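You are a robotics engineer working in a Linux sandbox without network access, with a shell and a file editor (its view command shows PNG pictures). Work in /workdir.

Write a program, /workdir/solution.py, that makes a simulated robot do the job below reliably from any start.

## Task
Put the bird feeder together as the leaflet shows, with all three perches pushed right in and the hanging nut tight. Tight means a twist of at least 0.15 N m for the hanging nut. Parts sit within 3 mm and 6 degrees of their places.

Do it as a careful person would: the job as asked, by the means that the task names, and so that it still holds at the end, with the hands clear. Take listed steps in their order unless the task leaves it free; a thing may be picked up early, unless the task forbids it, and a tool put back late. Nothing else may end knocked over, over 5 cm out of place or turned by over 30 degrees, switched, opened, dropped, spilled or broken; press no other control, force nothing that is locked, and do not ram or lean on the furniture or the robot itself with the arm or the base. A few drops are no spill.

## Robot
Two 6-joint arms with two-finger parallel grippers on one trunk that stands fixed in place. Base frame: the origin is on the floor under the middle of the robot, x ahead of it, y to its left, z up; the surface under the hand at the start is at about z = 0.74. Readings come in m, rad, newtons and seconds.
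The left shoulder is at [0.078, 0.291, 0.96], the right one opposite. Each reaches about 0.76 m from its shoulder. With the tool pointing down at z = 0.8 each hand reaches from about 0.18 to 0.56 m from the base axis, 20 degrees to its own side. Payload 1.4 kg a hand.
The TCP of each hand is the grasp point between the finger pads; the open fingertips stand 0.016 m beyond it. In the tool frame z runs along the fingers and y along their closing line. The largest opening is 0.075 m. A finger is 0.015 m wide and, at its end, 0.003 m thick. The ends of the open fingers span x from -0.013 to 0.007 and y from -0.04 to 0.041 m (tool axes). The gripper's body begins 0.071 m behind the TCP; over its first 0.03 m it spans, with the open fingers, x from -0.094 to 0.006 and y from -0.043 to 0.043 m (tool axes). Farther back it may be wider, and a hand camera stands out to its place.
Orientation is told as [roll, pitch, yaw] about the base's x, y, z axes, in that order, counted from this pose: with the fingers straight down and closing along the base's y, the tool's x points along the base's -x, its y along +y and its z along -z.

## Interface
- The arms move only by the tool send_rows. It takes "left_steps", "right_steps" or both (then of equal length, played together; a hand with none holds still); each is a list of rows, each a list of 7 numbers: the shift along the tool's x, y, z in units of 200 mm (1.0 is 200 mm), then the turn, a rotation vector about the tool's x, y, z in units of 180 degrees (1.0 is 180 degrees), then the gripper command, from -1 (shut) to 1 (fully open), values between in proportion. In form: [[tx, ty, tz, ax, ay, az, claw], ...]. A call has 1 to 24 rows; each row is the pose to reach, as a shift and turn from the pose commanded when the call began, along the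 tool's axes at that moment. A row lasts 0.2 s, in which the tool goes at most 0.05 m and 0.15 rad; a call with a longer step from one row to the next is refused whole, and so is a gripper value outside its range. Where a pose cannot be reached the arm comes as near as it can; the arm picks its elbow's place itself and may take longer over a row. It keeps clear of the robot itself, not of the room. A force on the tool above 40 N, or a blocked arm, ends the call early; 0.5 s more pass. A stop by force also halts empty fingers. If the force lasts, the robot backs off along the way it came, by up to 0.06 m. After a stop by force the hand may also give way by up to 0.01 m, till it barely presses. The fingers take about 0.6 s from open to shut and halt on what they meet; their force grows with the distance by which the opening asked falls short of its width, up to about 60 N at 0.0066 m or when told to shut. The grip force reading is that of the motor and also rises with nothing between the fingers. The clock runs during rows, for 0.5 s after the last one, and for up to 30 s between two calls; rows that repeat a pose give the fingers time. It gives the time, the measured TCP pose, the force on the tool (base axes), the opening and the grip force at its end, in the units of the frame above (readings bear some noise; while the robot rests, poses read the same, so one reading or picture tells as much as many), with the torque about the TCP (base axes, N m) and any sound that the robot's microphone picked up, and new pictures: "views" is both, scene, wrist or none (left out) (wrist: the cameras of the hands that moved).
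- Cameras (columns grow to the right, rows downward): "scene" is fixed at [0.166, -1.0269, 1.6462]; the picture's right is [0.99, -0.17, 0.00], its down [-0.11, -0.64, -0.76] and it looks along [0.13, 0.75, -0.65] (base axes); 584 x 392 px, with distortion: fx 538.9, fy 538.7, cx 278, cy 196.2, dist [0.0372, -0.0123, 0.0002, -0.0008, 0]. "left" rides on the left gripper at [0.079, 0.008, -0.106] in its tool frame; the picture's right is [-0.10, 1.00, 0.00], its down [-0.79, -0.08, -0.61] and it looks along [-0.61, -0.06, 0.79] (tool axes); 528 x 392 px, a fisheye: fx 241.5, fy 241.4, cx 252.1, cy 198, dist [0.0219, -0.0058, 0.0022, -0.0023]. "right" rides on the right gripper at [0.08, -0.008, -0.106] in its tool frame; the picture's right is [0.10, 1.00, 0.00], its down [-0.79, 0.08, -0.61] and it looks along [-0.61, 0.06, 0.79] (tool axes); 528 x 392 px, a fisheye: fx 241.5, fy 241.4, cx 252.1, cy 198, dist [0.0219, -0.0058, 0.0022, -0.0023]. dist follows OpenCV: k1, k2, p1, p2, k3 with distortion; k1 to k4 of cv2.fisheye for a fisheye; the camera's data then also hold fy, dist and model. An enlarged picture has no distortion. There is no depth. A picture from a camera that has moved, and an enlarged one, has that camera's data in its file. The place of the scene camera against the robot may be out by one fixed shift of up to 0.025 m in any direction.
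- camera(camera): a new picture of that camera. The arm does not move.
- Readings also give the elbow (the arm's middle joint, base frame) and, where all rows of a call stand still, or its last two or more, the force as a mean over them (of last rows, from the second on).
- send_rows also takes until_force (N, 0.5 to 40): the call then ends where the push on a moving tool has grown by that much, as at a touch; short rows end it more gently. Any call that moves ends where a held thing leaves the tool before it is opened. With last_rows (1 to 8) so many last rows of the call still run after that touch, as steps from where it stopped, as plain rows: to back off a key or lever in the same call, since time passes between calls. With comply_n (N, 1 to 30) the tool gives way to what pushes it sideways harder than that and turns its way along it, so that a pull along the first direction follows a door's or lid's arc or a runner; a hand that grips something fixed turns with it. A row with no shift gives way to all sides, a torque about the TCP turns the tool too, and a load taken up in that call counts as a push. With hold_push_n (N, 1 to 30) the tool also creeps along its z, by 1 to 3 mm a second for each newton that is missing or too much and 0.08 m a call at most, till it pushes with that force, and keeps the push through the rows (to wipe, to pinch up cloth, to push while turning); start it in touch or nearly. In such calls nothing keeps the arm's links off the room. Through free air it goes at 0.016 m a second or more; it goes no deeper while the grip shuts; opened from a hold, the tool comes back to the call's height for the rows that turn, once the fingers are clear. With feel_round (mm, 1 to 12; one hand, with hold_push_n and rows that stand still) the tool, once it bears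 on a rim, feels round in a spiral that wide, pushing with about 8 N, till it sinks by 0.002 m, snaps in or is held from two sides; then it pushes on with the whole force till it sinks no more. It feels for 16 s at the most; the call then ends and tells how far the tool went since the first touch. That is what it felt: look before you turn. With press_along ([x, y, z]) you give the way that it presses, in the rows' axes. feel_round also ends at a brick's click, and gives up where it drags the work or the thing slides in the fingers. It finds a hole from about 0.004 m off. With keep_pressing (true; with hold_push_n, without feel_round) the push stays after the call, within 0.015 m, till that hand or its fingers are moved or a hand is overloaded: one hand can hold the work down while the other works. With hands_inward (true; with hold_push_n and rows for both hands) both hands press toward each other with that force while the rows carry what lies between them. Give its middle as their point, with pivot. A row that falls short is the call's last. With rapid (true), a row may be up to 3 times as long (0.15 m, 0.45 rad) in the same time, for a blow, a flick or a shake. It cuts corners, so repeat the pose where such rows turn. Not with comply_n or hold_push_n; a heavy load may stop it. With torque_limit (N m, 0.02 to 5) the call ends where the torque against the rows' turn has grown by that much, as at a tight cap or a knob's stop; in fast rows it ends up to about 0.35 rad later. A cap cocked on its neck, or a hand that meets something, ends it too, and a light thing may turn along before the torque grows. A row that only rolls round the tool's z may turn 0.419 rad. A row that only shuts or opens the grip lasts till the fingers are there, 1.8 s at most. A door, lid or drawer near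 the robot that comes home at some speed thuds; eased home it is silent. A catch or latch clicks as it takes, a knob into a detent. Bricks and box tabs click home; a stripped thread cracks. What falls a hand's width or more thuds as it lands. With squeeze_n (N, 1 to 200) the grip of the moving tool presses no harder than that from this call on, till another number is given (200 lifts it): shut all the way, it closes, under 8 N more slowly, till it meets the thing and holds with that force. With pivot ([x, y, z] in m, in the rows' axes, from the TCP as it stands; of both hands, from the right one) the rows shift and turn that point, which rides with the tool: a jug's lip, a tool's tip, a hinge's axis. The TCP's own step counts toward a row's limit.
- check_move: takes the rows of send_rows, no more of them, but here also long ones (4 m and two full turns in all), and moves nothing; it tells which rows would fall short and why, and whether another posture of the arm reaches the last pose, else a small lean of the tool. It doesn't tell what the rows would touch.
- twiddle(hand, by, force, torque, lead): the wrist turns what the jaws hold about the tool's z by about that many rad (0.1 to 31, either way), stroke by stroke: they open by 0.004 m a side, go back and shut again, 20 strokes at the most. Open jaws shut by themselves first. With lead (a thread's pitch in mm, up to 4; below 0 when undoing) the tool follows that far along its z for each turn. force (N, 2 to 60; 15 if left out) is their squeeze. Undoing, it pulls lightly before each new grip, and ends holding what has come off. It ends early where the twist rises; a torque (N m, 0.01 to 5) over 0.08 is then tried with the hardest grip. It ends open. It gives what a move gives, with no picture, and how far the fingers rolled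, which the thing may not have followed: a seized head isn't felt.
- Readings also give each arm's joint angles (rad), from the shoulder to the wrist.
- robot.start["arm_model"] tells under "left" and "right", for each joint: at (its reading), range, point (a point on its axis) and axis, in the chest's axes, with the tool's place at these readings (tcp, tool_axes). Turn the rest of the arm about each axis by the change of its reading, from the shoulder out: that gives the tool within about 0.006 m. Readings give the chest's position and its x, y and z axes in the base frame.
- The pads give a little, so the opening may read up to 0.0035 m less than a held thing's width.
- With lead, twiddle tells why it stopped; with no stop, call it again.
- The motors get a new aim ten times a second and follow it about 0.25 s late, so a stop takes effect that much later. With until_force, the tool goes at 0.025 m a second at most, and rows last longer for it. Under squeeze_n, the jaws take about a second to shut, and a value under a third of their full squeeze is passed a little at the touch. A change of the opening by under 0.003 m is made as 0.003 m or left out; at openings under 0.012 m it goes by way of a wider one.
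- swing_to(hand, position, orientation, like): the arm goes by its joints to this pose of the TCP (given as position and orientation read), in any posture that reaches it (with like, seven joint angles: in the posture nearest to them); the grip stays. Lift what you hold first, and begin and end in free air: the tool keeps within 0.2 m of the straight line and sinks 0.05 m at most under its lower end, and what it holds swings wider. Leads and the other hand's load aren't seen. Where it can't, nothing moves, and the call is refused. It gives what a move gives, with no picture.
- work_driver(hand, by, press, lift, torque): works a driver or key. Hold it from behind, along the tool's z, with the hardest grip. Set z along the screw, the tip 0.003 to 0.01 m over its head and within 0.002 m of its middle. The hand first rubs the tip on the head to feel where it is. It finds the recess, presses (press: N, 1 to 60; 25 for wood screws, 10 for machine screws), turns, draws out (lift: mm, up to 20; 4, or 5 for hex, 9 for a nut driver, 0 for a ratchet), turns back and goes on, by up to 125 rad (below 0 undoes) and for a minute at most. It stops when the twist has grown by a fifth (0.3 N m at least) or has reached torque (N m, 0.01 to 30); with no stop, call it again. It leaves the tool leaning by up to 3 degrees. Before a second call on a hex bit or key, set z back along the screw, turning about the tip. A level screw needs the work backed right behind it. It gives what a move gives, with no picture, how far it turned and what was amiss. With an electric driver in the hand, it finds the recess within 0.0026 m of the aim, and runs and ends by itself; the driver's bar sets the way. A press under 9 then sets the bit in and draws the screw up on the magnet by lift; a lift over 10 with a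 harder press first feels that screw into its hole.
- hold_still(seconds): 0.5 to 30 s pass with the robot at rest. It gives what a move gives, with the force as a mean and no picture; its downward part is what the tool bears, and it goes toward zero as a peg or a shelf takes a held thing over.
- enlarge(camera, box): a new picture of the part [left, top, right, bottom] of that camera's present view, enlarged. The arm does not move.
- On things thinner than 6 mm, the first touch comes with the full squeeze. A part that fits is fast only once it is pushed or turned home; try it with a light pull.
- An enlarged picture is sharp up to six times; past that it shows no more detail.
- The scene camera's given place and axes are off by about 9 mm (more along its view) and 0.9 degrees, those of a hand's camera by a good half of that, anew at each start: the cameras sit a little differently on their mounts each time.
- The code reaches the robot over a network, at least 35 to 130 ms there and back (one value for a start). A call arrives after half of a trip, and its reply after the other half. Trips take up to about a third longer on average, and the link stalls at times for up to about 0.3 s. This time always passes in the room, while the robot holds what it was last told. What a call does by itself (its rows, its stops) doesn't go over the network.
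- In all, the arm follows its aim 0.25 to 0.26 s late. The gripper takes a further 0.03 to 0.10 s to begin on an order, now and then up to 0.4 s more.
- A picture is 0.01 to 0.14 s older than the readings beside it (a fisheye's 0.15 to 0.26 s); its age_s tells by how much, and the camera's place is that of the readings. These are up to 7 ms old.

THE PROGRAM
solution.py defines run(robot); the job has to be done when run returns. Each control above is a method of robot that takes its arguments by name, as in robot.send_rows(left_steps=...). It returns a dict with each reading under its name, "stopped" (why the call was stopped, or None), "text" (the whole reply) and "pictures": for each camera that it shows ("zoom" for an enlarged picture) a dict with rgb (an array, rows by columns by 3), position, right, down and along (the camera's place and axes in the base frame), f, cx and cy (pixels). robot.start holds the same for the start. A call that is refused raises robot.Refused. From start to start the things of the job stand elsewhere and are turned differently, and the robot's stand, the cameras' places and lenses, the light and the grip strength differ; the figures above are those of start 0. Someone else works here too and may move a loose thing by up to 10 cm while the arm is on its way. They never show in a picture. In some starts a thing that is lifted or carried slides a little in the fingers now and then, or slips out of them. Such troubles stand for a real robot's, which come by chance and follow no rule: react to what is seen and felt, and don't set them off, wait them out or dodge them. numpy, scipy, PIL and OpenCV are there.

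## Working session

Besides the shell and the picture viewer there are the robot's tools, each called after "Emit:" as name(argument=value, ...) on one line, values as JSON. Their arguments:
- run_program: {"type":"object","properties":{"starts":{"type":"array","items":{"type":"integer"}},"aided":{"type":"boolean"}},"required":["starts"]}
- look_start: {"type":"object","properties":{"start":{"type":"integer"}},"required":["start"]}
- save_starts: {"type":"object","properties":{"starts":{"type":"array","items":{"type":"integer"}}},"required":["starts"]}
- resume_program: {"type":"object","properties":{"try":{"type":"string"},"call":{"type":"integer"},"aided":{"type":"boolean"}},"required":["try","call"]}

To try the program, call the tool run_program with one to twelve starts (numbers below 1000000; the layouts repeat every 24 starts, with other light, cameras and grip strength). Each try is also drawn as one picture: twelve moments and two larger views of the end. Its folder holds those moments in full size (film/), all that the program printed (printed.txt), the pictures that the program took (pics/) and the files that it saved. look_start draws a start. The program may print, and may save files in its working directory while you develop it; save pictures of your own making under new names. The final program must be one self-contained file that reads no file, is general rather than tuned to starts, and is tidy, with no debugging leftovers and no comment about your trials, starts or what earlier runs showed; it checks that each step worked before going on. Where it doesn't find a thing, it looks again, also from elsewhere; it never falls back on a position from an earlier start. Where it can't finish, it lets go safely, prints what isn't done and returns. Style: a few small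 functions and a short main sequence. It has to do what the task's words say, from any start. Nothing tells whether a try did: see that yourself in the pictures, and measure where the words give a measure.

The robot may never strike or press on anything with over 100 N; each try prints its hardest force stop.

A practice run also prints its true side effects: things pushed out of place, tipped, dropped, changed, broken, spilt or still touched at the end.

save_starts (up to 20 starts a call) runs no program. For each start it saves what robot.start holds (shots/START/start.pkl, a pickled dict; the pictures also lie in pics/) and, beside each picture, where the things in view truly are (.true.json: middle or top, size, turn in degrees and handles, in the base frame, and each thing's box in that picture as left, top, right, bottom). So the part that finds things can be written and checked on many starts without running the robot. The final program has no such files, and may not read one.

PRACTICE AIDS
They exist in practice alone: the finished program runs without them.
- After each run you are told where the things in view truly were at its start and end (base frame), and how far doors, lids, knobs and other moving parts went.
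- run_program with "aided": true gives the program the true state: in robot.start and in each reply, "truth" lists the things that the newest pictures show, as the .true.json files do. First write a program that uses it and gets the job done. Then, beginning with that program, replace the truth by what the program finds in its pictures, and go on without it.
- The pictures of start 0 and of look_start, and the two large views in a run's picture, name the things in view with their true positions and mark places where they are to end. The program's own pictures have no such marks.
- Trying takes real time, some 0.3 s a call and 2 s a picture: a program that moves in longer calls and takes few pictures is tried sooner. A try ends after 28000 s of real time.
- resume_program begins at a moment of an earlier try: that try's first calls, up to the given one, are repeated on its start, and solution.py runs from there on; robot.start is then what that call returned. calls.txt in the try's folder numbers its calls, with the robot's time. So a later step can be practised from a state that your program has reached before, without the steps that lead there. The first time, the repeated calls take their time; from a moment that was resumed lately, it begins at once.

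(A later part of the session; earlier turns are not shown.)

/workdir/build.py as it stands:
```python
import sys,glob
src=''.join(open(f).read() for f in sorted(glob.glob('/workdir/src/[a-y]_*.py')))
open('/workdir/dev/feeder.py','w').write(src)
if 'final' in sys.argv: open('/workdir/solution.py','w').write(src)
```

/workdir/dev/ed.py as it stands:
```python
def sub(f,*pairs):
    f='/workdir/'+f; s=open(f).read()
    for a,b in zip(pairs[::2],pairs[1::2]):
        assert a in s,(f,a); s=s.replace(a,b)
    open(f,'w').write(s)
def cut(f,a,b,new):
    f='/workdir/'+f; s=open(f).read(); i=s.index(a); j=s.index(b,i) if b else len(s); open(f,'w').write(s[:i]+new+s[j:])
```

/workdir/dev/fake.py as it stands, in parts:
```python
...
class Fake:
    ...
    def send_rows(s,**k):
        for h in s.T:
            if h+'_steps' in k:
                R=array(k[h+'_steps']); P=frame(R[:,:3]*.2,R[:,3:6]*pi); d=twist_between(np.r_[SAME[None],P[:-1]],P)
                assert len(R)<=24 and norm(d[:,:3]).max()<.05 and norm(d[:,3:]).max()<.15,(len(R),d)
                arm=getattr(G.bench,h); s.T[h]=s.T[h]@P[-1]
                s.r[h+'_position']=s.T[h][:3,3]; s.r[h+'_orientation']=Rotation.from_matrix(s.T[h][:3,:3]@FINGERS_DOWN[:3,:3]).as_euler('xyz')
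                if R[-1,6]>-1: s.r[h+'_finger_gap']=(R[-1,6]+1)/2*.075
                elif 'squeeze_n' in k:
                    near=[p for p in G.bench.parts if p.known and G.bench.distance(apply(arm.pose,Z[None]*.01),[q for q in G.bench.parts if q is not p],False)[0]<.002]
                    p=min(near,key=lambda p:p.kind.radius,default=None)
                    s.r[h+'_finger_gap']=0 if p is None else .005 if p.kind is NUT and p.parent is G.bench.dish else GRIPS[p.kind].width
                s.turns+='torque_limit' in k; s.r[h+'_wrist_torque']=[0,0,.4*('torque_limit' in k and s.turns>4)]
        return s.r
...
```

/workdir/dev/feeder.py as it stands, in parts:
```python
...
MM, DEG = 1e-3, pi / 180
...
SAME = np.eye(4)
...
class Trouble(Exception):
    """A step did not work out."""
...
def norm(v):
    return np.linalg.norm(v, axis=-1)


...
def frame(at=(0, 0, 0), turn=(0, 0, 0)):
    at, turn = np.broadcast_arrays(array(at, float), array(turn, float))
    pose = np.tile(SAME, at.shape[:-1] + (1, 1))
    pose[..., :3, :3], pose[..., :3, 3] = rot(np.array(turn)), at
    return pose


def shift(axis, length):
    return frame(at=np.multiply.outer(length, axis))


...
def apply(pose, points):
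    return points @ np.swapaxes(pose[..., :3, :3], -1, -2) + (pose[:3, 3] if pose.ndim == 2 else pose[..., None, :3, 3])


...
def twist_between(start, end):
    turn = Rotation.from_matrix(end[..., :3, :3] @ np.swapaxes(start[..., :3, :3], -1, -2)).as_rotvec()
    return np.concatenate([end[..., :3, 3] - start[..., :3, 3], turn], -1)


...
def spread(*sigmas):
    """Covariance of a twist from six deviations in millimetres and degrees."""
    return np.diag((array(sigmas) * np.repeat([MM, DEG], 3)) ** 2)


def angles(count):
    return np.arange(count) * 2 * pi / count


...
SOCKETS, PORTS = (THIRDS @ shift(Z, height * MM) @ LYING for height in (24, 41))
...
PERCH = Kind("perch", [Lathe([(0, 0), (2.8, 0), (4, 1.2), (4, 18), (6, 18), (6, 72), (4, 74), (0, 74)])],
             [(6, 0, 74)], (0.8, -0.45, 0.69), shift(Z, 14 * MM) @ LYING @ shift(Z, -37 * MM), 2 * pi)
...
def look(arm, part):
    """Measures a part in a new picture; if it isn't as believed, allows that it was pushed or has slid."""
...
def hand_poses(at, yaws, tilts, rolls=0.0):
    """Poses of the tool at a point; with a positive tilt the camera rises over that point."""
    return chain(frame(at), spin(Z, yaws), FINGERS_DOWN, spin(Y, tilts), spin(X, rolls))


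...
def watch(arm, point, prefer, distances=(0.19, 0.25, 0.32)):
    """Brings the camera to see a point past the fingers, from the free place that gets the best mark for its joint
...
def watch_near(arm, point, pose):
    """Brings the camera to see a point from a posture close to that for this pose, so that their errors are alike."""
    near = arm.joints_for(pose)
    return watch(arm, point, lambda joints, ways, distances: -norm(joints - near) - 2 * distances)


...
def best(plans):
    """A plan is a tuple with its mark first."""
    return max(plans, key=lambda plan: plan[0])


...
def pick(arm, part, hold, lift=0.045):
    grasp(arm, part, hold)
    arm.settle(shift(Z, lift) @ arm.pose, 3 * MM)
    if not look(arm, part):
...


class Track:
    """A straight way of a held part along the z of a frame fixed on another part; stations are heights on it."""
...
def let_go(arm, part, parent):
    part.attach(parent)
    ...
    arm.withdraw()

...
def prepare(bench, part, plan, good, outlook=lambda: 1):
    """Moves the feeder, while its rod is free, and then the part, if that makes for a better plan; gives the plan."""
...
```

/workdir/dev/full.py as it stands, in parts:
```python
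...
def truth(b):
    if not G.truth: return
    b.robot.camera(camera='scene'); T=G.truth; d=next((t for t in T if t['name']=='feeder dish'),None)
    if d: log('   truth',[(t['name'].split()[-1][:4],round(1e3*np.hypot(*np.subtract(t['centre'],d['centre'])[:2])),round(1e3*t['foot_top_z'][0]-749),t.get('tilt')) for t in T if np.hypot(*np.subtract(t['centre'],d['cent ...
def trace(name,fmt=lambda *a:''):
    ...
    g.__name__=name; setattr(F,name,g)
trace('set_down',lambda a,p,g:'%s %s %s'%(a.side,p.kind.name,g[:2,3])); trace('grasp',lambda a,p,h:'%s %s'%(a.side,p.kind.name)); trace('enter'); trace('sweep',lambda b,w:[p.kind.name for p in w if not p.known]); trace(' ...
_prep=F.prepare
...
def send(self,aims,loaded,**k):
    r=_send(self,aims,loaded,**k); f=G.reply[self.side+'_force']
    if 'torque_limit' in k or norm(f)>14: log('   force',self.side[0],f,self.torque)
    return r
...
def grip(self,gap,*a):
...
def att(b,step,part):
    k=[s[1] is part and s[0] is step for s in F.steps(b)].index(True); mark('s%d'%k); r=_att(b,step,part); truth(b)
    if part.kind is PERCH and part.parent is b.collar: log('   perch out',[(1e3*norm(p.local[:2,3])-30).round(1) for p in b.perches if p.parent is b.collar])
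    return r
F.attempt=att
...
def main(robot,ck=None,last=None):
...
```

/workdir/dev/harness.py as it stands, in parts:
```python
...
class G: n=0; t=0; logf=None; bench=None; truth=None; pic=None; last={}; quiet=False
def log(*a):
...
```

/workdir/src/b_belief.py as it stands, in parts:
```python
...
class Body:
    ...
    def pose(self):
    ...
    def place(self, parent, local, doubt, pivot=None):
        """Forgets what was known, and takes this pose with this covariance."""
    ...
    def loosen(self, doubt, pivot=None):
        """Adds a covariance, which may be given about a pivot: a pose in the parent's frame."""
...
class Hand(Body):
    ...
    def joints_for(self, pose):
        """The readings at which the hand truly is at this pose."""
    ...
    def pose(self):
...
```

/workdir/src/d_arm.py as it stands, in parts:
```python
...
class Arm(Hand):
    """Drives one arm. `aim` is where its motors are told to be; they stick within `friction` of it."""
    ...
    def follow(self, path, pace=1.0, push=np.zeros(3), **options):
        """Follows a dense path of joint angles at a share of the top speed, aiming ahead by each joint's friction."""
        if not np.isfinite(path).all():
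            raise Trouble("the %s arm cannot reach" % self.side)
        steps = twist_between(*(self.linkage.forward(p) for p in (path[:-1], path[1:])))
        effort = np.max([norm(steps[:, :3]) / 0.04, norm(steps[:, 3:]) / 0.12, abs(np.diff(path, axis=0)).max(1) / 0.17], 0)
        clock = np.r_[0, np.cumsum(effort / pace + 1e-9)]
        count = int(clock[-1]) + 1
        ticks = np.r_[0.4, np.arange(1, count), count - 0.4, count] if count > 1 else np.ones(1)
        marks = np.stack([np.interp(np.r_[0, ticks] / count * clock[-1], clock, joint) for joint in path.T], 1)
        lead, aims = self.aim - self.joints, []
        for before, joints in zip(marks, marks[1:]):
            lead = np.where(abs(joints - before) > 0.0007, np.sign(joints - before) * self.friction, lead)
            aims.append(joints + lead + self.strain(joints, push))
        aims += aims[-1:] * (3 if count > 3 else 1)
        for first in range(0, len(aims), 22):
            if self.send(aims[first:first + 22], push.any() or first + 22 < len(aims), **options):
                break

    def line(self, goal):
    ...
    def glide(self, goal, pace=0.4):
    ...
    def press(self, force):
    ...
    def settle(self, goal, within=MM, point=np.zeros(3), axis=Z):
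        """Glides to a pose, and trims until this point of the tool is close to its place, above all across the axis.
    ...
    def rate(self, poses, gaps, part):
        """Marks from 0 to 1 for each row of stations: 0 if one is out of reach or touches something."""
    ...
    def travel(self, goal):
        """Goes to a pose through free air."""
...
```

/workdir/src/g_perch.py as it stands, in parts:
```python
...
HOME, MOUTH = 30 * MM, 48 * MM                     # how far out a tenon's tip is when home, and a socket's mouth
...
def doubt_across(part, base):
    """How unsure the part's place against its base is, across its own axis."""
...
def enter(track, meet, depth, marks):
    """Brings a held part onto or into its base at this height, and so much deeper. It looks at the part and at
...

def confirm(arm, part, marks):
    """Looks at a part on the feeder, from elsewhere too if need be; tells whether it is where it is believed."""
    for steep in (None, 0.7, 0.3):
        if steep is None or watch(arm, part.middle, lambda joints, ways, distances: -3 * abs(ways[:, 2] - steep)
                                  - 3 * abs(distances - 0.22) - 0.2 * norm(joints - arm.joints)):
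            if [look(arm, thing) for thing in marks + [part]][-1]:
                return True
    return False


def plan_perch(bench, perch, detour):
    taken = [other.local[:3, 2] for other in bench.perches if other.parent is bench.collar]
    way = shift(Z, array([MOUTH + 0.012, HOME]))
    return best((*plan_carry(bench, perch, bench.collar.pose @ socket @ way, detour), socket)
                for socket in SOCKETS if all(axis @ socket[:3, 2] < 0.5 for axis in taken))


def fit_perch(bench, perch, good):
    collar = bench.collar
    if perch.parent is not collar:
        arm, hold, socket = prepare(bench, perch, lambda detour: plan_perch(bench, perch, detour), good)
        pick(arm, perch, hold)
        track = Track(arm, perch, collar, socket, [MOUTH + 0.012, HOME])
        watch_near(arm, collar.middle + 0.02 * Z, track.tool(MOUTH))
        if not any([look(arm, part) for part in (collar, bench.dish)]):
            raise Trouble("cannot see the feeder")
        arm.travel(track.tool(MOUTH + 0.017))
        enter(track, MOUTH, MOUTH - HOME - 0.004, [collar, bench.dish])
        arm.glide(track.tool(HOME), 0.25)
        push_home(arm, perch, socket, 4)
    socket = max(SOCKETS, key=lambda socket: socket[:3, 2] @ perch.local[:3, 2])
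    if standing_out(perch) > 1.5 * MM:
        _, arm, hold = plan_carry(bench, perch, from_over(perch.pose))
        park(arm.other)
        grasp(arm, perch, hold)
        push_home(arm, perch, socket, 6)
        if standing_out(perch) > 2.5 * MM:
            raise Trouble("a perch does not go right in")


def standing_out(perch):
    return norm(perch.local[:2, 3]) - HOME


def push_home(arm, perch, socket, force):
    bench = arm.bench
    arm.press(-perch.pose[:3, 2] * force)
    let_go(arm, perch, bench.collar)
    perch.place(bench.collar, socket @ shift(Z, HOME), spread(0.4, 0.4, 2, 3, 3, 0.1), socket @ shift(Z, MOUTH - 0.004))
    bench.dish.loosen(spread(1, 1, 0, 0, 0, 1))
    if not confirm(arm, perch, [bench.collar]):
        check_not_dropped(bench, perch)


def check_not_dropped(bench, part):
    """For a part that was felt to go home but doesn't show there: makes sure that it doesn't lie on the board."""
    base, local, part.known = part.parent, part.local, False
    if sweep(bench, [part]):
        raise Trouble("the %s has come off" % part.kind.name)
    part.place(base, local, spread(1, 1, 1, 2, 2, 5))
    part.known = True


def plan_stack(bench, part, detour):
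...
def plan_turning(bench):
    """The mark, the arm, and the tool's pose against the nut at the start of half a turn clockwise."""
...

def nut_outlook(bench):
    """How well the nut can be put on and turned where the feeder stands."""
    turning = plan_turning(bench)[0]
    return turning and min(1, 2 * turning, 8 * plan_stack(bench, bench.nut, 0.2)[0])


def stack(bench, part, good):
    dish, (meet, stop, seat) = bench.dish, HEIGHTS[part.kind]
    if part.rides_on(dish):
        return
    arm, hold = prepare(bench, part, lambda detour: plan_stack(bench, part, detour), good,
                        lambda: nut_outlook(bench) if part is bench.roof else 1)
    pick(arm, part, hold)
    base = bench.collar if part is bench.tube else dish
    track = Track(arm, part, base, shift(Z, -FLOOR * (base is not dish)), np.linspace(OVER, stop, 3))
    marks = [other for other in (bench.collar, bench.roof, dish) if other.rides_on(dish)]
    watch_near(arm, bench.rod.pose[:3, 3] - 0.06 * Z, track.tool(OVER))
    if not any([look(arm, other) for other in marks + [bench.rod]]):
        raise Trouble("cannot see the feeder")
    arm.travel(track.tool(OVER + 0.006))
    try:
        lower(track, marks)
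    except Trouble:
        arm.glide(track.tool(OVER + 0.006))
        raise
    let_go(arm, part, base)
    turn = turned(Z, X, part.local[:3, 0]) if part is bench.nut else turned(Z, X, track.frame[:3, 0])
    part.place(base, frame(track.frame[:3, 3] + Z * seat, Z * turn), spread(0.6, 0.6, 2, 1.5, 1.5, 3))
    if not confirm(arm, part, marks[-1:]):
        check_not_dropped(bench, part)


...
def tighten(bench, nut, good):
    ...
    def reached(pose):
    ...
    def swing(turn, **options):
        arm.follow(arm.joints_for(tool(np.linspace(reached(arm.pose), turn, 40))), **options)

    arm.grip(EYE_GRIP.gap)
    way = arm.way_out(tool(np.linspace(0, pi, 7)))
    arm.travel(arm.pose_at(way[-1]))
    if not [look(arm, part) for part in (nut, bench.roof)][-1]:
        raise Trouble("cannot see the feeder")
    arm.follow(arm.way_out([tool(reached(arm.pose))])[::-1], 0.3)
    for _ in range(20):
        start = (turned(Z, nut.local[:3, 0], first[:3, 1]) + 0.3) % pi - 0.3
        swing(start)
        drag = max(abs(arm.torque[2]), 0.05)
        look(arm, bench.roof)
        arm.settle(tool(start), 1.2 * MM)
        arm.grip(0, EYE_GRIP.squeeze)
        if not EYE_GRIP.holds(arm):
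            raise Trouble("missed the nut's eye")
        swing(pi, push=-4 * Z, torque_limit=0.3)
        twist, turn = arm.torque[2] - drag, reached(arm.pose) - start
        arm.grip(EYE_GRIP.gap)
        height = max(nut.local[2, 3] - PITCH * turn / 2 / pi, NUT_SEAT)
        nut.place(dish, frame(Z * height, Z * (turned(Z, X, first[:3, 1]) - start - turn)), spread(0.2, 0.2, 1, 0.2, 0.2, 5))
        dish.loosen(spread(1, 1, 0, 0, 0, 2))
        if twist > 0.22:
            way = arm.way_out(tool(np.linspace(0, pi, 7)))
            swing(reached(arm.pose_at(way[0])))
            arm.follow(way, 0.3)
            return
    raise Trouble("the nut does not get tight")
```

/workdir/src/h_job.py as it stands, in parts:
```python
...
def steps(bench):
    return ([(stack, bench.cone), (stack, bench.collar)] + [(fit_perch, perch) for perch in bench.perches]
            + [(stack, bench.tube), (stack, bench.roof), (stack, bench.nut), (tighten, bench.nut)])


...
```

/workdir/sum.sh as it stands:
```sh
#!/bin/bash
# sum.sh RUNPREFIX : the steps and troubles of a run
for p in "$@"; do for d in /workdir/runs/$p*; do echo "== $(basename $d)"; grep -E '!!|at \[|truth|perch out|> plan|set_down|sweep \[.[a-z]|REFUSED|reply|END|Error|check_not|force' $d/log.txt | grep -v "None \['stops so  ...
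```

View /workdir/pics/m.png

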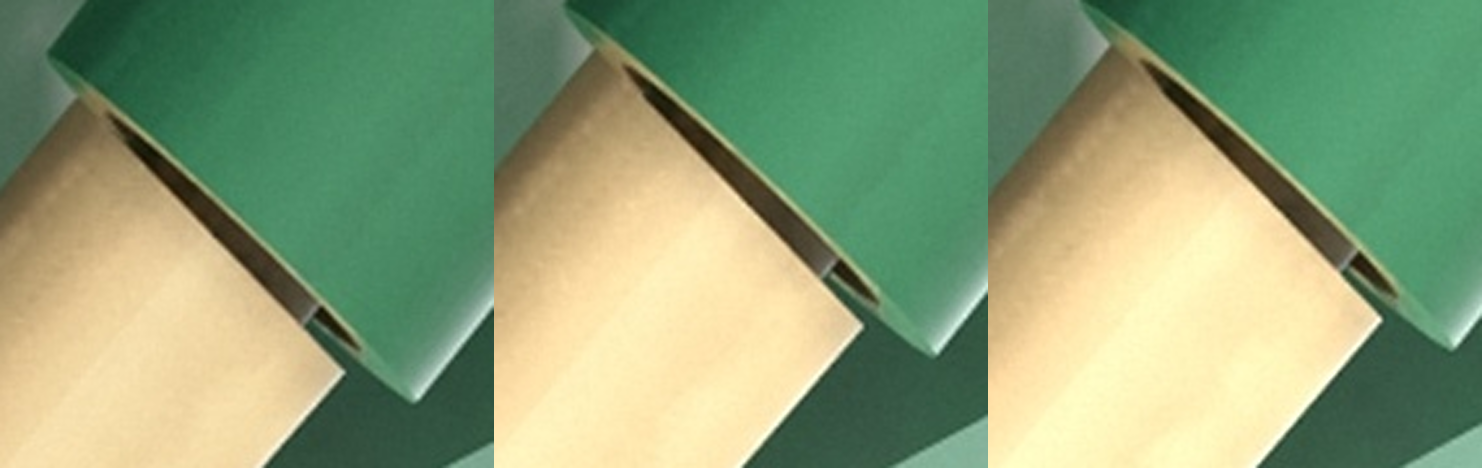

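View /workdir/runs/054_start10/film.png

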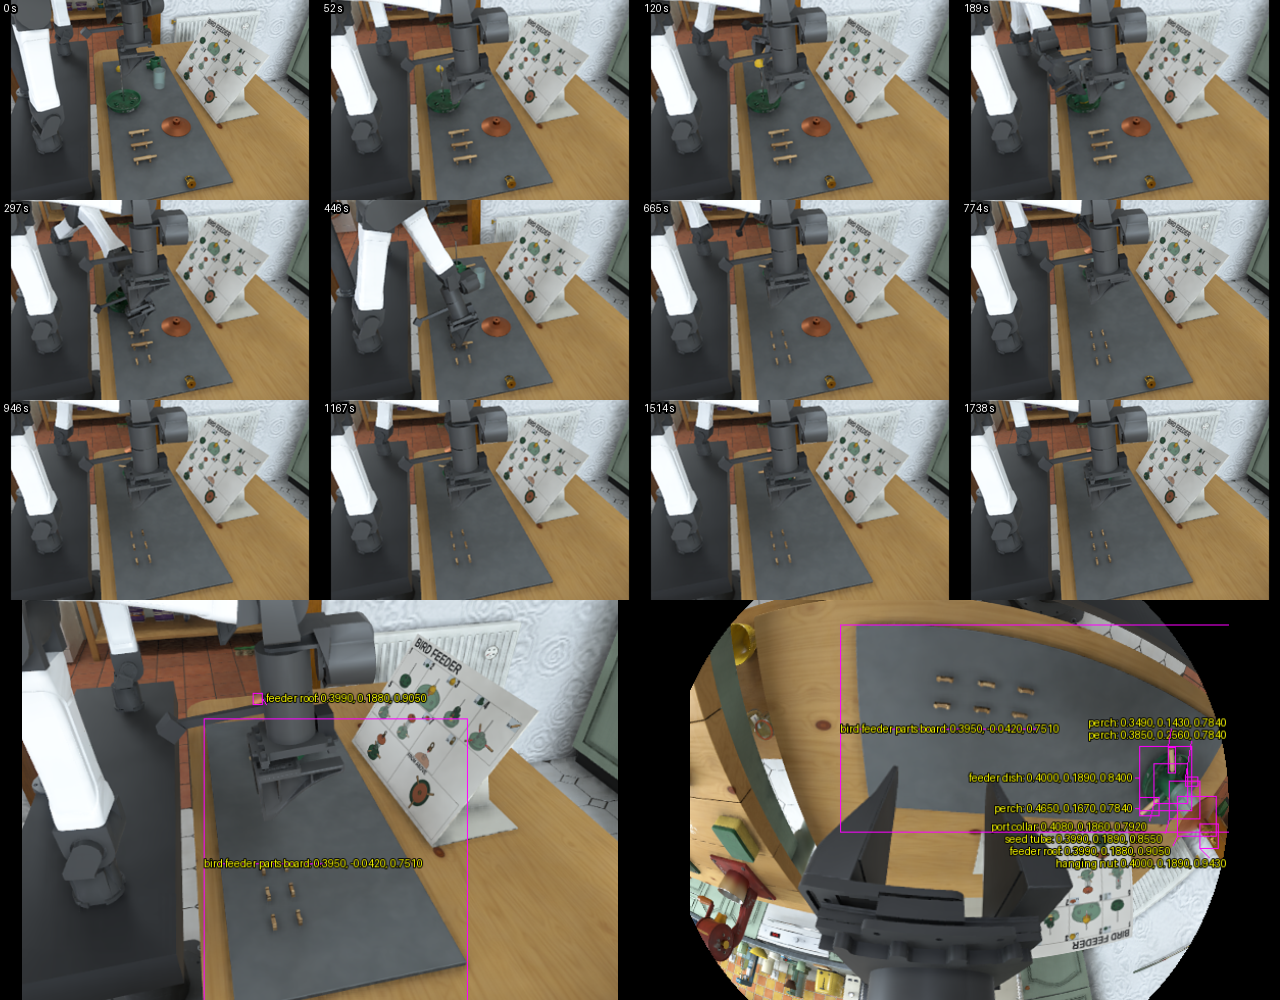

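```bash
cd /workdir && cat > /tmp/e.py <<'E'
import sys; sys.path.insert(0,'dev')
from ed import *
sub('src/d_arm.py','''        """Follows a dense path of joint angles at a share of the top speed, aiming ahead by each joint's friction."""''',
'''        """Follows a dense path of joint angles at a share of the top speed, aiming ahead by each joint's friction.
        Tells whether a torque limit ended it."""''',
'''        for first in range(0, len(aims), 22):
            if self.send(aims[first:first + 22], push.any() or first + 22 < len(aims), **options):
                break
''','''        return any(self.send(aims[first:first + 22], push.any() or first + 22 < len(aims), **options)
                   for first in range(0, len(aims), 22))
''')
cut('src/g_perch.py','def confirm(','def plan_perch','''def confirm(arm, part, marks):
    """Looks at a part on the feeder, from elsewhere too if need be; tells whether it is where it is believed.
    A perch is looked at from its side."""
    axis = part.pose[:3, 2] * (part.kind is PERCH)
    for steep in (0.7, 0.4) if axis.any() else (None, 0.7, 0.3):
        if steep is None or watch(arm, part.middle, lambda joints, ways, distances: -3 * (
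                abs(ways @ axis) + abs(ways[:, 2] - steep) + abs(distances - 0.22)) - 0.2 * norm(joints - arm.joints)):
            if [look(arm, thing) for thing in marks + [part]][-1]:
                return True
    return False


''')
cut('src/g_perch.py','def fit_perch(','def check_not_dropped','''def fit_perch(bench, perch, good):
    collar = bench.collar
    if perch.parent is not collar:
        arm, hold, socket = prepare(bench, perch, lambda detour: plan_perch(bench, perch, detour), good)
        pick(arm, perch, hold)
        track = Track(arm, perch, collar, socket, [MOUTH + 0.012, HOME])
        watch_near(arm, collar.middle + 0.02 * Z, track.tool(MOUTH))
        if not any([look(arm, part) for part in (collar, bench.dish)]):
            raise Trouble("cannot see the feeder")
        arm.travel(track.tool(MOUTH + 0.017))
        enter(track, MOUTH, MOUTH - HOME - 0.004, [collar, bench.dish])
        arm.glide(track.tool(HOME), 0.25)
        arm.press(-4 * perch.pose[:3, 2])
        let_go(arm, perch, collar)
        if is_home(arm, perch):
            return
    push_home(bench, perch)


def is_home(arm, perch):
    """Measures whether a perch that has just been pushed is right in."""
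    bench, socket = arm.bench, max(SOCKETS, key=lambda socket: socket[:3, 2] @ perch.local[:3, 2])
    perch.place(bench.collar, socket @ shift(Z, HOME), spread(0.4, 0.4, 2, 3, 3, 0.1), socket @ shift(Z, MOUTH - 0.004))
    bench.dish.loosen(spread(1.5, 1.5, 0, 0, 0, 1))
    if not confirm(arm, perch, [bench.collar]):
        check_not_dropped(bench, perch)
    return norm(perch.local[:2, 3]) < HOME + 2 * MM


def push_home(bench, perch, good=None):
    """Pushes on the end of a perch with shut fingertips; the perches fit loosely, and work their way out in time."""
    inward = -perch.pose[:3, 2]
    tools = hand_poses(0 * Z, angles(18), np.arange(-0.9, 0.5, 0.25), (-0.5, 0, 0.5)) @ shift(Z, -0.01)
    tools = tools[(inward @ tools[:, :3, 2].T > -0.15) & (inward @ tools[:, :3, 0].T > -0.4)]

    def tips_at(gap):
        return frame(apply(perch.pose, Z * (74 * MM + gap)))

    marks = [arm.rate(array([tips_at(0.025), tips_at(0)]) @ tools[:, None], [0], perch) for arm in bench.arms]
    mark, arm, tool = best((row.max(), arm, tools[row.argmax()]) for row, arm in zip(marks, bench.arms))
    if mark == 0:
        raise Trouble("cannot reach the end of a perch")
    arm.grip(0)
    arm.travel(tips_at(0.025) @ tool)
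    if not any([look(arm, part) for part in (bench.dish, perch)]):
        raise Trouble("cannot see the feeder")
    arm.settle(tips_at(0.013) @ tool, 2 * MM)
    arm.glide(shift(Z, MM) @ tips_at(-MM) @ tool, 0.15)
    arm.glide(tips_at(0.022) @ tool)
    if not is_home(arm, perch):
        raise Trouble("a perch does not go right in")


''')
sub('src/g_perch.py',"        arm.follow(arm.joints_for(tool(np.linspace(reached","        return arm.follow(arm.joints_for(tool(np.linspace(reached",
"        drag = max(abs(arm.torque[2]), 0.05)\n","",
'''        swing(pi, push=-4 * Z, torque_limit=0.3)
        twist, turn = arm.torque[2] - drag, reached(arm.pose) - start
''','''        stopped = swing(pi, push=-4 * Z, torque_limit=0.3)
        turn = reached(arm.pose) - start
''',"        if twist > 0.22:","        stops = (stops + 1) * stopped\n        if stops == 2:",
"    for _ in range(20):\n","    stops = 0\n    for _ in range(20):\n")
sub('src/h_job.py',"(tighten, bench.nut)])","(tighten, bench.nut)]\n            + [(push_home, perch) for perch in bench.perches])")
sub('dev/full.py',"trace('push_home',lambda a,p,s,f:f)","trace('push_home')\n"+'''_tg=F.Arm.glide
def tglide(self,goal,*a):
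    _tg(self,goal,*a); t=G.track
    if t: d=twist_between(SAME,inv(t.base.pose@t.frame)@t.part.pose)*U; d[:2]=(t.frame[:3,:3]@np.r_[d[:2],0])[[0,2] if abs(t.frame[2,2])<.5 else [0,1]]; log('   sink want %.1f'%(1e3*(inv(t.base.pose@t.frame)@goal@t.part.local)[2,3]),d.round(1),G.reply[self.side+'_force'])
F.Arm.glide=tglide; G.track=None
_sink=F.Track.sink
def sink(self,stop):
    d=twist_between(SAME,inv(self.base.pose@self.frame)@self.part.pose)*U; log('   sink from',d.round(1),'doubt %.2f'%(1e3*doubt_across(self.part,self.base)))
    G.track=self
    try: r=_sink(self,stop)
    finally: G.track=None
    if not r: log('   sink failed')
    return r
F.Track.sink=sink
_home=F.is_home
def home(a,p):
    r=_home(a,p); log('   perch out %.1f'%(1e3*norm(p.local[:2,3])-30)); return r
F.is_home=home''',
"    if part.kind is PERCH and part.parent is b.collar: log('   perch out',[(1e3*norm(p.local[:2,3])-30).round(1) for p in b.perches if p.parent is b.collar])\n","",
"s[0] is step for","s[0].__name__==step.__name__ for",
"round(1e3*np.hypot(*np.subtract(t['centre'],d['centre'])[:2]))","round(1e3*float(np.hypot(*np.subtract(t['centre'],d['centre'])[:2])),1)",
"if 'torque_limit' in k or norm(f)>14","if r or norm(f)>14")
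sub('dev/fake.py',"s.turns+='torque_limit' in k; s.r[h+'_wrist_torque']=[0,0,.4*('torque_limit' in k and s.turns>4)]","s.turns+='torque_limit' in k; s.r['stopped']='torque' if 'torque_limit' in k and s.turns>4 else None")
sub('sum.sh',"|check_not|force'","|check_not|force|sink failed'")
E
python3 /tmp/e.py && python3 build.py && (python3 dev/fake.py 0 1 2 3 4 5 6 7 8 9 10 11 > /tmp/f1.txt 2>&1 & python3 dev/fake.py 12 13 14 15 16 17 18 19 20 21 22 23 > /tmp/f2.txt 2>&1; wait); cat /tmp/f1.txt /tmp/f2.txt | cut -c1-250 | head -40
```

```text
0 con:L0.41 col:L0.65 per:R0.23 [dish>0.39,0.10] per:R0.25 [dish>0.45,0.06] per:R0.25 tub:L1.00 [dish>0.31,-0.06] roo:R0.75 nut:R0.30 turn:0.62 | 269 calls 42s
1 con:L0.30 [dish>0.32,0.33] col:L0.58 per:R0.25 [dish>0.43,0.06] per:R0.25 per:R0.23 tub:L1.00 [dish>0.30,0.23] roo:L0.75 nut:R0.41 turn:0.77 !!cannot reach the end of a perch(job) !!cannot reach the end of a perch(job) | 256 calls 42s
2 con:L0.38 col:L0.31 per:R0.46 per:L0.26 [dish>0.33,-0.05] per:R0.46 tub:L1.00 roo:R0.75 nut:R0.36 turn:0.66 | 244 calls 13s
3 con:L0.34 [dish>0.37,0.25] col:L0.59 per:R0.45 per:L0.37 [dish>0.38,-0.01] per:R0.46 tub:L1.00 roo:R0.71 [nut>0.47,-0.24] nut:R0.41 turn:0.72 | 273 calls 26s
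4 con:L0.26 col:L0.44 per:L0.25 per:R0.23 [dish>0.45,-0.01] per:R0.25 tub:L1.00 [dish>0.32,-0.05] roo:R0.75 nut:R0.36 turn:0.78 !!cannot reach the end of a perch(job) !!cannot reach the end of a perch(job) | 246 calls 31s
5 [dish>0.28,-0.01] [cone>0.39,-0.04] con:R0.41 col:L0.48 per:L0.25 per:R0.20 [dish>0.39,0.26] per:R0.25 tub:L1.00 roo:L0.69 nut:R0.45 turn:0.85 | 271 calls 31s
6 con:R0.41 col:L0.21 per:R0.45 per:L0.30 [dish>0.43,0.02] per:R0.46 tub:L1.00 [dish>0.35,-0.06] roo:R0.75 [nut>0.30,-0.28] nut:R0.41 turn:0.78 | 268 calls 36s
7 [dish>0.43,0.27] con:L0.41 col:L0.54 per:R0.33 per:R0.17 [dish>0.47,0.02] per:R0.46 tub:L1.00 [dish>0.43,0.25] roo:L0.58 [nut>0.55,-0.38] nut:R0.46 turn:0.56 | 283 calls 34s
8 con:L0.33 col:L0.26 per:L0.25 per:R0.25 [dish>0.48,0.13] per:R0.25 tub:L1.00 [dish>0.33,0.34] roo:L0.75 [nut>0.38,-0.23] !!there is no room or reach for the nut(stack) [nut>0.37,-0.05] nut:L0.36 turn:0.85 | 286 calls 43s
9 con:L0.41 col:L0.57 per:R0.25 per:L0.25 [dish>0.44,0.04] per:R0.25 tub:L1.00 [dish>0.28,-0.05] roo:R0.75 nut:R0.37 turn:0.71 !!cannot reach the end of a perch(job) !!cannot reach the end of a perch(job) | 242 calls 29s
10 con:L0.42 col:L0.58 per:R0.34 per:L0.17 [dish>0.29,-0.10] per:R0.34 tub:L1.00 roo:R0.75 nut:R0.37 turn:0.83 !!cannot reach the end of a perch(job) !!cannot reach the end of a perch(job) | 228 calls 13s
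11 con:L0.32 col:L0.16 per:L0.25 per:R0.25 [dish>0.28,0.17] per:L0.25 tub:L1.00 roo:L0.71 nut:R0.34 turn:0.85 | 253 calls 16s
12 con:R0.41 col:L0.49 per:L0.25 per:R0.23 [dish>0.41,-0.12] per:R0.25 tub:L1.00 roo:R0.75 [nut>0.37,-0.37] nut:R0.41 turn:0.73 | 261 calls 23s
13 con:R0.29 [dish>0.38,0.23] col:L0.66 per:R0.38 per:R0.20 [dish>0.42,0.01] per:R0.46 tub:L1.00 [dish>0.40,-0.07] roo:R0.69 [nut>0.39,0.07] nut:R0.41 turn:0.57 | 281 calls 44s
14 con:L0.15 [dish>0.41,0.14] col:L0.46 per:R0.45 per:L0.37 [dish>0.46,0.07] per:R0.45 tub:L1.00 [dish>0.38,0.16] roo:R0.69 nut:R0.38 turn:0.35 | 275 calls 23s
15 con:L0.41 col:L0.22 per:L0.20 per:R0.19 per:R0.18 tub:L1.00 roo:R0.75 nut:R0.41 turn:0.73 | 228 calls 8s
16 con:L0.41 col:L0.65 per:L0.15(65s) [dish>0.24,0.32] per:L0.21 [dish>0.41,0.06] per:R0.21 tub:L1.00 roo:L0.71 [nut>0.35,-0.13] nut:R0.41 turn:0.50 | 272 calls 103s
17 con:L0.36 col:L0.43 per:L0.21 per:R0.21 [dish>0.43,0.03] per:R0.21 tub:L1.00 [dish>0.30,-0.02] roo:R0.75 nut:R0.40 turn:0.72 | 255 calls 34s
18 con:L0.18 [dish>0.33,0.19] col:L0.58 per:R0.45 [dish>0.45,0.01] per:R0.46 [dish>0.44,-0.07] per:R0.45 tub:L1.00 roo:R0.75 [nut>0.29,0.05] nut:L0.41 turn:0.64 | 294 calls 45s
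19 con:L0.23 [dish>0.46,0.25] col:L0.58 per:L0.42 per:L0.32 [dish>0.44,0.01] per:R0.46 tub:L1.00 [dish>0.37,-0.07] roo:R0.66 nut:R0.41 turn:0.72 | 266 calls 29s
20 con:L0.41 col:L0.65 [dish>0.42,0.07] per:L0.21 per:R0.20 per:R0.20 tub:L1.00 roo:R0.71 nut:R0.35 turn:0.36 | 243 calls 27s
21 con:L0.41 col:L0.53 per:L0.45 per:R0.38 per:R0.32 tub:L1.00 roo:R0.71 [nut>0.46,-0.24] nut:R0.41 turn:0.45 | 244 calls 16s
22 con:R0.38 col:L0.33 per:R0.20 [dish>0.42,-0.09] per:R0.25 [dish>0.42,-0.12] per:R0.25 tub:L1.00 roo:R0.75 nut:R0.35 turn:0.42 | 254 calls 28s
23 [dish>0.38,-0.02] con:L0.33 col:L0.24 per:R0.45 per:R0.18 [dish>0.49,-0.07] per:R0.46 tub:L1.00 [dish>0.39,-0.08] roo:R0.71 nut:R0.35 turn:0.73 | 272 calls 27s
```

```bash
cd /workdir && cat > /tmp/e.py <<'E'
import sys; sys.path.insert(0,'dev')
from ed import *
cut('src/g_perch.py','def push_home(','def check_not_dropped','''def beyond(perch, gap):
    return frame(apply(perch.pose, Z * (74 * MM + gap)))


def plan_push(bench, perch):
    """The mark, the arm, and the tool's pose against the fingertips, for pushing on the end of a perch."""
    inward = -perch.pose[:3, 2]
    tools = hand_poses(0 * Z, angles(18), np.arange(-0.9, 0.7, 0.25), (-0.5, 0, 0.5)) @ shift(Z, -0.01)
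    tools = tools[(tools[:, :3, 2] @ inward > -0.3) & (tools[:, :3, 0] @ inward > -0.4)]
    marks = [arm.rate(array([beyond(perch, 0.02), beyond(perch, 0)]) @ tools[:, None], [0], perch) for arm in bench.arms]
    return best((row.max(), arm, tools[row.argmax()]) for row, arm in zip(marks, bench.arms))


def push_home(bench, perch, good=None):
    """Pushes on the end of a perch with shut fingertips; the perches fit loosely, and work their way out in time."""
    mark, arm, tool = plan_push(bench, perch)
    arm.grip(0)
    if mark > 0:
        arm.travel(beyond(perch, 0.02) @ tool)
        if not any([look(arm, part) for part in (bench.dish, perch)]):
            raise Trouble("cannot see the feeder")
        arm.settle(beyond(perch, 0.013) @ tool, 2 * MM)
        arm.glide(shift(Z, MM) @ beyond(perch, -MM) @ tool, 0.15)
        arm.glide(beyond(perch, 0.02) @ tool)
    if not is_home(arm, perch):
        raise Trouble("a perch does not go right in")


''')
cut('src/g_perch.py','def nut_outlook(','def stack(','''def last_steps(bench):
    """How well the nut can be put on and turned, and the perches be pushed, where the feeder stands."""
    mark = min(1, 2 * plan_turning(bench)[0])
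    for perch in bench.perches:
        mark = mark and min(mark, 3 * plan_push(bench, perch)[0])
    return mark and min(mark, 8 * plan_stack(bench, bench.nut, 0.2)[0])


''')
sub('src/g_perch.py','nut_outlook(bench)','last_steps(bench)')
E
python3 /tmp/e.py && python3 build.py && (python3 dev/fake.py 1 4 8 9 > /tmp/f1.txt 2>&1 & python3 dev/fake.py 10 15 17 20 > /tmp/f2.txt 2>&1; wait); cat /tmp/f1.txt /tmp/f2.txt | cut -c1-250 | head -40
cat > solution.py <<'E'
import sys; sys.path.insert(0,'/workdir/dev')
import full
def run(robot): full.main(robot)
E
```

```text
1 con:L0.30 [dish>0.32,0.33] col:L0.58 per:R0.25 [dish>0.43,0.06] per:R0.25 per:R0.23 tub:L1.00 [dish>0.30,0.23] roo:L0.75 nut:R0.41 turn:0.77 | 270 calls 47s
4 con:L0.26 col:L0.44 per:L0.25 per:R0.23 [dish>0.45,-0.01] per:R0.25 tub:L1.00 [dish>0.32,-0.05] roo:R0.75(21s) nut:R0.36 turn:0.78 | 261 calls 36s
8 con:L0.33 col:L0.26 per:L0.25 per:R0.25 [dish>0.48,0.13] per:R0.25 tub:L1.00 [dish>0.33,0.34] roo:L0.75(22s) [nut>0.38,-0.23] !!there is no room or reach for the nut(stack) [nut>0.37,-0.05] nut:L0.36 turn:0.85 | 286 calls 50s
9 con:L0.41 col:L0.57 per:R0.25 per:L0.25 [dish>0.44,0.04] per:R0.25 tub:L1.00 [dish>0.30,-0.05] roo:R0.75(20s) nut:R0.37 turn:0.70 | 252 calls 34s
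10 con:L0.42 col:L0.58 per:R0.34 per:L0.17 [dish>0.29,-0.10] per:R0.34 tub:L1.00 [dish>0.34,-0.07] roo:R0.75(22s) nut:R0.41 turn:0.67 | 255 calls 36s
15 con:L0.41 col:L0.22 per:L0.20 per:R0.19 per:R0.18 tub:L1.00 roo:R0.75 nut:R0.41 turn:0.73 | 229 calls 8s
17 con:L0.36 col:L0.43 per:L0.21 per:R0.21 [dish>0.43,0.03] per:R0.21 tub:L1.00 [dish>0.30,-0.02] roo:R0.75(22s) nut:R0.40 turn:0.72 | 255 calls 41s
20 con:L0.41 col:L0.65 [dish>0.42,0.07] per:L0.21 per:R0.20 per:R0.20 tub:L1.00 roo:R0.71 nut:R0.35 turn:0.36 | 243 calls 28s
```

Emit:
run_program(starts=[7], aided=true)

```text
start 7: the program ran to its end; ended at 532 s after 271 calls; force stops 0; side effects: none; picture: runs/056_start7/film.png
truly, at the start (base frame, m): feeder dish middle [0.468, -0.047, 0.84], turned 101.0 degrees; seed cone middle [0.43, 0.069, 0.762], turned -3.0 degrees; port collar middle [0.388, 0.165, 0.778], turned -107.0 degrees; perch middle [0.47, -0.25, 0.763], turned -90.0 degrees; perch middle [0.47, -0.31, 0.763], turned -90.0 degrees; perch middle [0.471, -0.37, 0.763], turned -90.0 degrees; seed tube middle [0.563, 0.142, 0.791], turned 158.0 degrees; feeder roof middle [0.633, -0.025, 0.765], turned -82.0 degrees; hanging nut middle [0.575, -0.397, 0.758], turned -134.0 degrees
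truly, at the end (base frame, m): feeder dish middle [0.428, -0.015, 0.84], turned 22.0 degrees; seed cone middle [0.428, -0.016, 0.776], turned 129.0 degrees; port collar middle [0.42, -0.014, 0.792], turned -98.0 degrees; perch middle [0.362, -0.007, 0.785], turned -95.0 degrees; perch middle [0.47, -0.31, 0.763], turned -90.0 degrees; perch middle [0.471, -0.37, 0.763], turned -90.0 degrees; seed tube middle [0.563, 0.142, 0.791], turned 158.0 degrees; feeder roof middle [0.634, -0.025, 0.765], turned -82.0 degrees; hanging nut middle [0.575, -0.397, 0.758], turned -134.0 degrees; bird feeder parts board middle [0.538, -0.08, 0.751], turned -90.0 degrees
246 trouble with the perch: there is no room or reach for the perch
252 trouble with the perch: there is no room or reach for the perch
258 trouble with the perch: there is no room or reach for the perch
264 trouble with the perch: there is no room or reach for the perch
270 trouble with the perch: there is no room or reach for the perch
271 not done: perch
```

```bash
cd /workdir && N=70 W=200 ./sum.sh 056
```

```text
== 056_start7
6  > sweep ['dish']
17  > sweep ['roof', 'collar', 'cone', 'tube', 'perch', 'perch', 'perch', 'nut']
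48  > set_down right dish [ 0.42 -0.15]
59  > plan cone right 0.41 58s
93  truth [('dish', 0.0, 0, 0), ('cone', 0.0, 13, 0)]
113  > set_down right dish [ 0.43 -0.01]
139  > set_down right collar [ 0.55 -0.21]
150  > plan collar right 0.43 174s
190  truth [('dish', 0.0, 0, 0), ('cone', 1.0, 13, 0), ('coll', 8.1, 13, 0)]
198  > plan perch right 0.09 88s
237  perch out 0.3
238  truth [('dish', 0.0, 0, 0), ('cone', 1.0, 13, 0), ('coll', 8.1, 13, 0), ('perc', 66.5, 25, 93)]
246  !! trouble with the perch: there is no room or reach for the perch
246  at [('attempt', 1685), ('fit_perch', 1493), ('prepare', 1424)]
252  !! trouble with the perch: there is no room or reach for the perch
252  at [('attempt', 1685), ('fit_perch', 1493), ('prepare', 1424)]
258  !! trouble with the perch: there is no room or reach for the perch
258  at [('attempt', 1685), ('fit_perch', 1493), ('prepare', 1424)]
264  !! trouble with the perch: there is no room or reach for the perch
264  at [('attempt', 1685), ('fit_perch', 1493), ('prepare', 1424)]
270  !! trouble with the perch: there is no room or reach for the perch
270  at [('attempt', 1685), ('fit_perch', 1493), ('prepare', 1424)]
271  truth [('dish', 0.0, 0, 0), ('cone', 1.0, 13, 0), ('coll', 8.1, 13, 0), ('perc', 66.5, 25, 93)]
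271  !! not done: perch
271  END 1165s {'send_rows': (145, 500), 'enlarge': (116, 236), 'camera': (10, 32)} cpu 400
```

```bash
cd /workdir && awk '$1<=48' runs/056_start7/log.txt | awk '{$2=""; print}' | cut -c1-250 | head -60; grep -h ' base \[' runs/05[01]*/log.txt runs/04[23]*/log.txt | cut -c1-250
```

```text
2  see L fingertips ok agree 0.94 chi 0.6 size 150 [ 2.1 0.5 -1.4 -0.2 -0. 0.3] 0.1s
5  see R fingertips ok agree 0.94 chi 0.5 size 150 [-1.1 1. 0.6 -0.2 0. 0.1] 0.1s
6  > sweep ['dish']
9  see L dish ok agree 0.84 chi 4.7 size 117 [-17. 23.8 13.5 -2.9 1. 1.4] 0.6s
17  > sweep ['roof', 'collar', 'cone', 'tube', 'perch', 'perch', 'perch', 'nut']
20  see L roof ok agree 0.95 chi 5.6 size 140 [ 21.3 -11.4 0.7 0. 0.1 -0. ] 0.2s
21  see L collar ok agree 0.88 chi 6.7 size 141 [-24.4 -5. -0.3 0. 0.1 0.7] 0.9s
22  see L cone ok agree 0.96 chi 0.6 size 65 [ 3.2 -1.8 0.2 -0.2 -0.1 0. ] 0.2s
23  see L tube ok agree 0.88 chi 3.1 size 80 [-16.3 5.7 -0.3 -0. -0. 0. ] 0.1s
24  see L perch ok agree 0.93 chi 1.4 size 62 [-4.1 -9.7 -0.6 0. -0.6 -1. ] 0.4s
25  see L perch ok agree 0.93 chi 0.4 size 50 [ 5. -2.8 -0.2 0. -0.5 -0.6] 0.5s
26  see L perch ok agree 0.92 chi 1.0 size 54 [ 6.7 2.5 -1.7 0. -1.2 0.9] 0.4s
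27  see L nut ok agree 0.86 chi 22.7 size 32 [-17.5 24.7 -1.7 -2.4 -2. -4.3] 0.8s
27  left base [-0. 0. 0.57] off [-0.01 -0.02 -0.02 -0.01 1.77 -3.73] sd [0.69 0.66 0.66 1.1 0.67 1.76] sag [ 0. -0.06 -0.04 3.5 4.02 -0. ] cam [ 1.81 -0.62 -1.57 -0.24 0.08 0.24] sd [0.84 1.01 0.83 0.31 0.41 0.35]
27  right base [0. 0. 0.] off [ 0. -0. 0. 0. -0. 0.] sd [0.7 0.7 0.7 3.5 1.2 3. ] sag [0. 0. 0. 3.5 4. 0. ] cam [-1.01 -1.16 0.74 -0.19 -0.04 0.14] sd [0.84 0.99 0.82 0.31 0.41 0.33]
27  dish True [456.4 -43.9 840. ] z axis [-0. 0. 1.] yaw 8.6
27  roof True [626.2 -29.4 765.5] z axis [0. 0. 1.] yaw 0.0
27  collar True [396.1 167.4 778.5] z axis [ 0. -0. 1.] yaw 40.8
27  cone True [425.9 73.2 762.5] z axis [-0. 0. 1.] yaw 0.0
27  tube True [561.2 141.2 791.5] z axis [-0. 0. 1.] yaw -0.0
27  perch True [ 454.3 -248.7 762.6] z axis [-1. 0.01 -0.01] yaw -1.7
27  perch True [ 450.3 -368.5 762.9] z axis [-1. 0.02 -0.01] yaw -1.5
27  perch True [ 453.2 -312.1 760.9] z axis [-1. -0. -0.02] yaw 0.6
27  nut True [ 555.9 -404.7 755.5] z axis [-0.65 0.65 -0.39] yaw -46.0
27  board [[0.358, -0.51], [0.698, 0.33]]
27  MARK s0 call 27
29  see R dish ok agree 0.75 chi 1.6 size 57 [ 16.9 -14.9 -8.3 -1.2 -1.7 -1.4] 0.2s
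30  see R roof ok agree 0.69 chi 8.6 size 117 [-6.3 8.8 -2.5 -0.6 0.3 0.7] 0.1s
31  see L collar ok agree 0.90 chi 1.7 size 152 [-2.6 -1.4 0.1 -0.1 0.3 0.3] 0.4s
32  see L cone ok agree 0.98 chi 1.7 size 56 [-0.1 1.3 0.7 -0.1 -0.1 0.5] 0.1s
33  see L tube ok agree 0.81 chi 0.6 size 80 [-0.2 0.8 0.3 0. -0. -0. ] 0.2s
34  see R perch ok agree 0.97 chi 5.4 size 121 [ 4.5 -1.6 3.5 -0.3 0.9 0.5] 0.1s
35  see R perch ok agree 0.91 chi 1.3 size 121 [-1.8 2.5 3.6 -0.1 0.4 -0.8] 0.1s
36  see R perch ok agree 0.76 chi 1.6 size 123 [-2.1 5.1 2.9 -0.1 1.3 -2.3] 0.1s
37  see R nut ok agree 0.90 chi 5.5 size 66 [-0.2 5.7 -0. 1.6 1.5 -1.4] 0.2s
37  > sweep []
37  > grasp right dish
40  see R dish ok agree 0.92 chi 7.8 size 200 [-6.5 12.7 3.5 1.3 -0.2 0.4] 0.4s
42  see R dish ok agree 0.89 chi 1.5 size 200 [-0.4 1.2 0.4 0.1 0. 0.1] 0.2s
45  grip r 0.0055 [1.4, -1.2, 1.7]
48  see R dish ok agree 0.93 chi 1.9 size 200 [ 3. 0.9 2. 0.3 -0.7 -0.8] 0.3s
48  > set_down right dish [ 0.42 -0.15]
  52   71.0 left base [-0.   0.   0.5] off [-0.01 -0.1  -0.05 -1.26  1.45 -2.11] sd [0.68 0.65 0.66 1.09 0.51 1.26] sag [ 0.   -0.41 -0.28  3.53  4.01 -0.  ] cam [-0.13  1.69 -1.39 -0.11  0.06 -0.07] sd [0.81 1.   0.82 0.3  0.39 0.34]
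  52   71.0 right base [0.   0.   0.13] off [-0.03 -0.07 -0.06 -1.51  0.02  0.4 ] sd [0.7  0.67 0.67 2.54 1.07 2.62] sag [ 0.   -0.17 -0.15  3.48  4.   -0.  ] cam [-0.55  2.09 -1.99  0.01 -0.22 -0.35] sd [0.84 1.01 0.84 0.31 0.41 0.33]
  51   76.2 left base [-0.   0.   0.7] off [ 0.01 -0.08 -0.06 -1.27  1.44 -2.25] sd [0.68 0.65 0.66 1.09 0.51 1.26] sag [ 0.   -0.37 -0.33  3.46  4.01 -0.  ] cam [-0.09  1.68 -1.37 -0.11  0.04 -0.07] sd [0.81 1.   0.82 0.3  0.39 0.34]
  51   76.2 right base [0.   0.   0.33] off [-0.02 -0.06 -0.06 -1.29 -0.02  0.4 ] sd [0.7  0.67 0.67 2.55 1.07 2.63] sag [ 0.   -0.16 -0.15  3.48  4.   -0.  ] cam [-0.53  2.05 -1.98  0.   -0.24 -0.36] sd [0.84 1.01 0.83 0.31 0.41 0.33]
```

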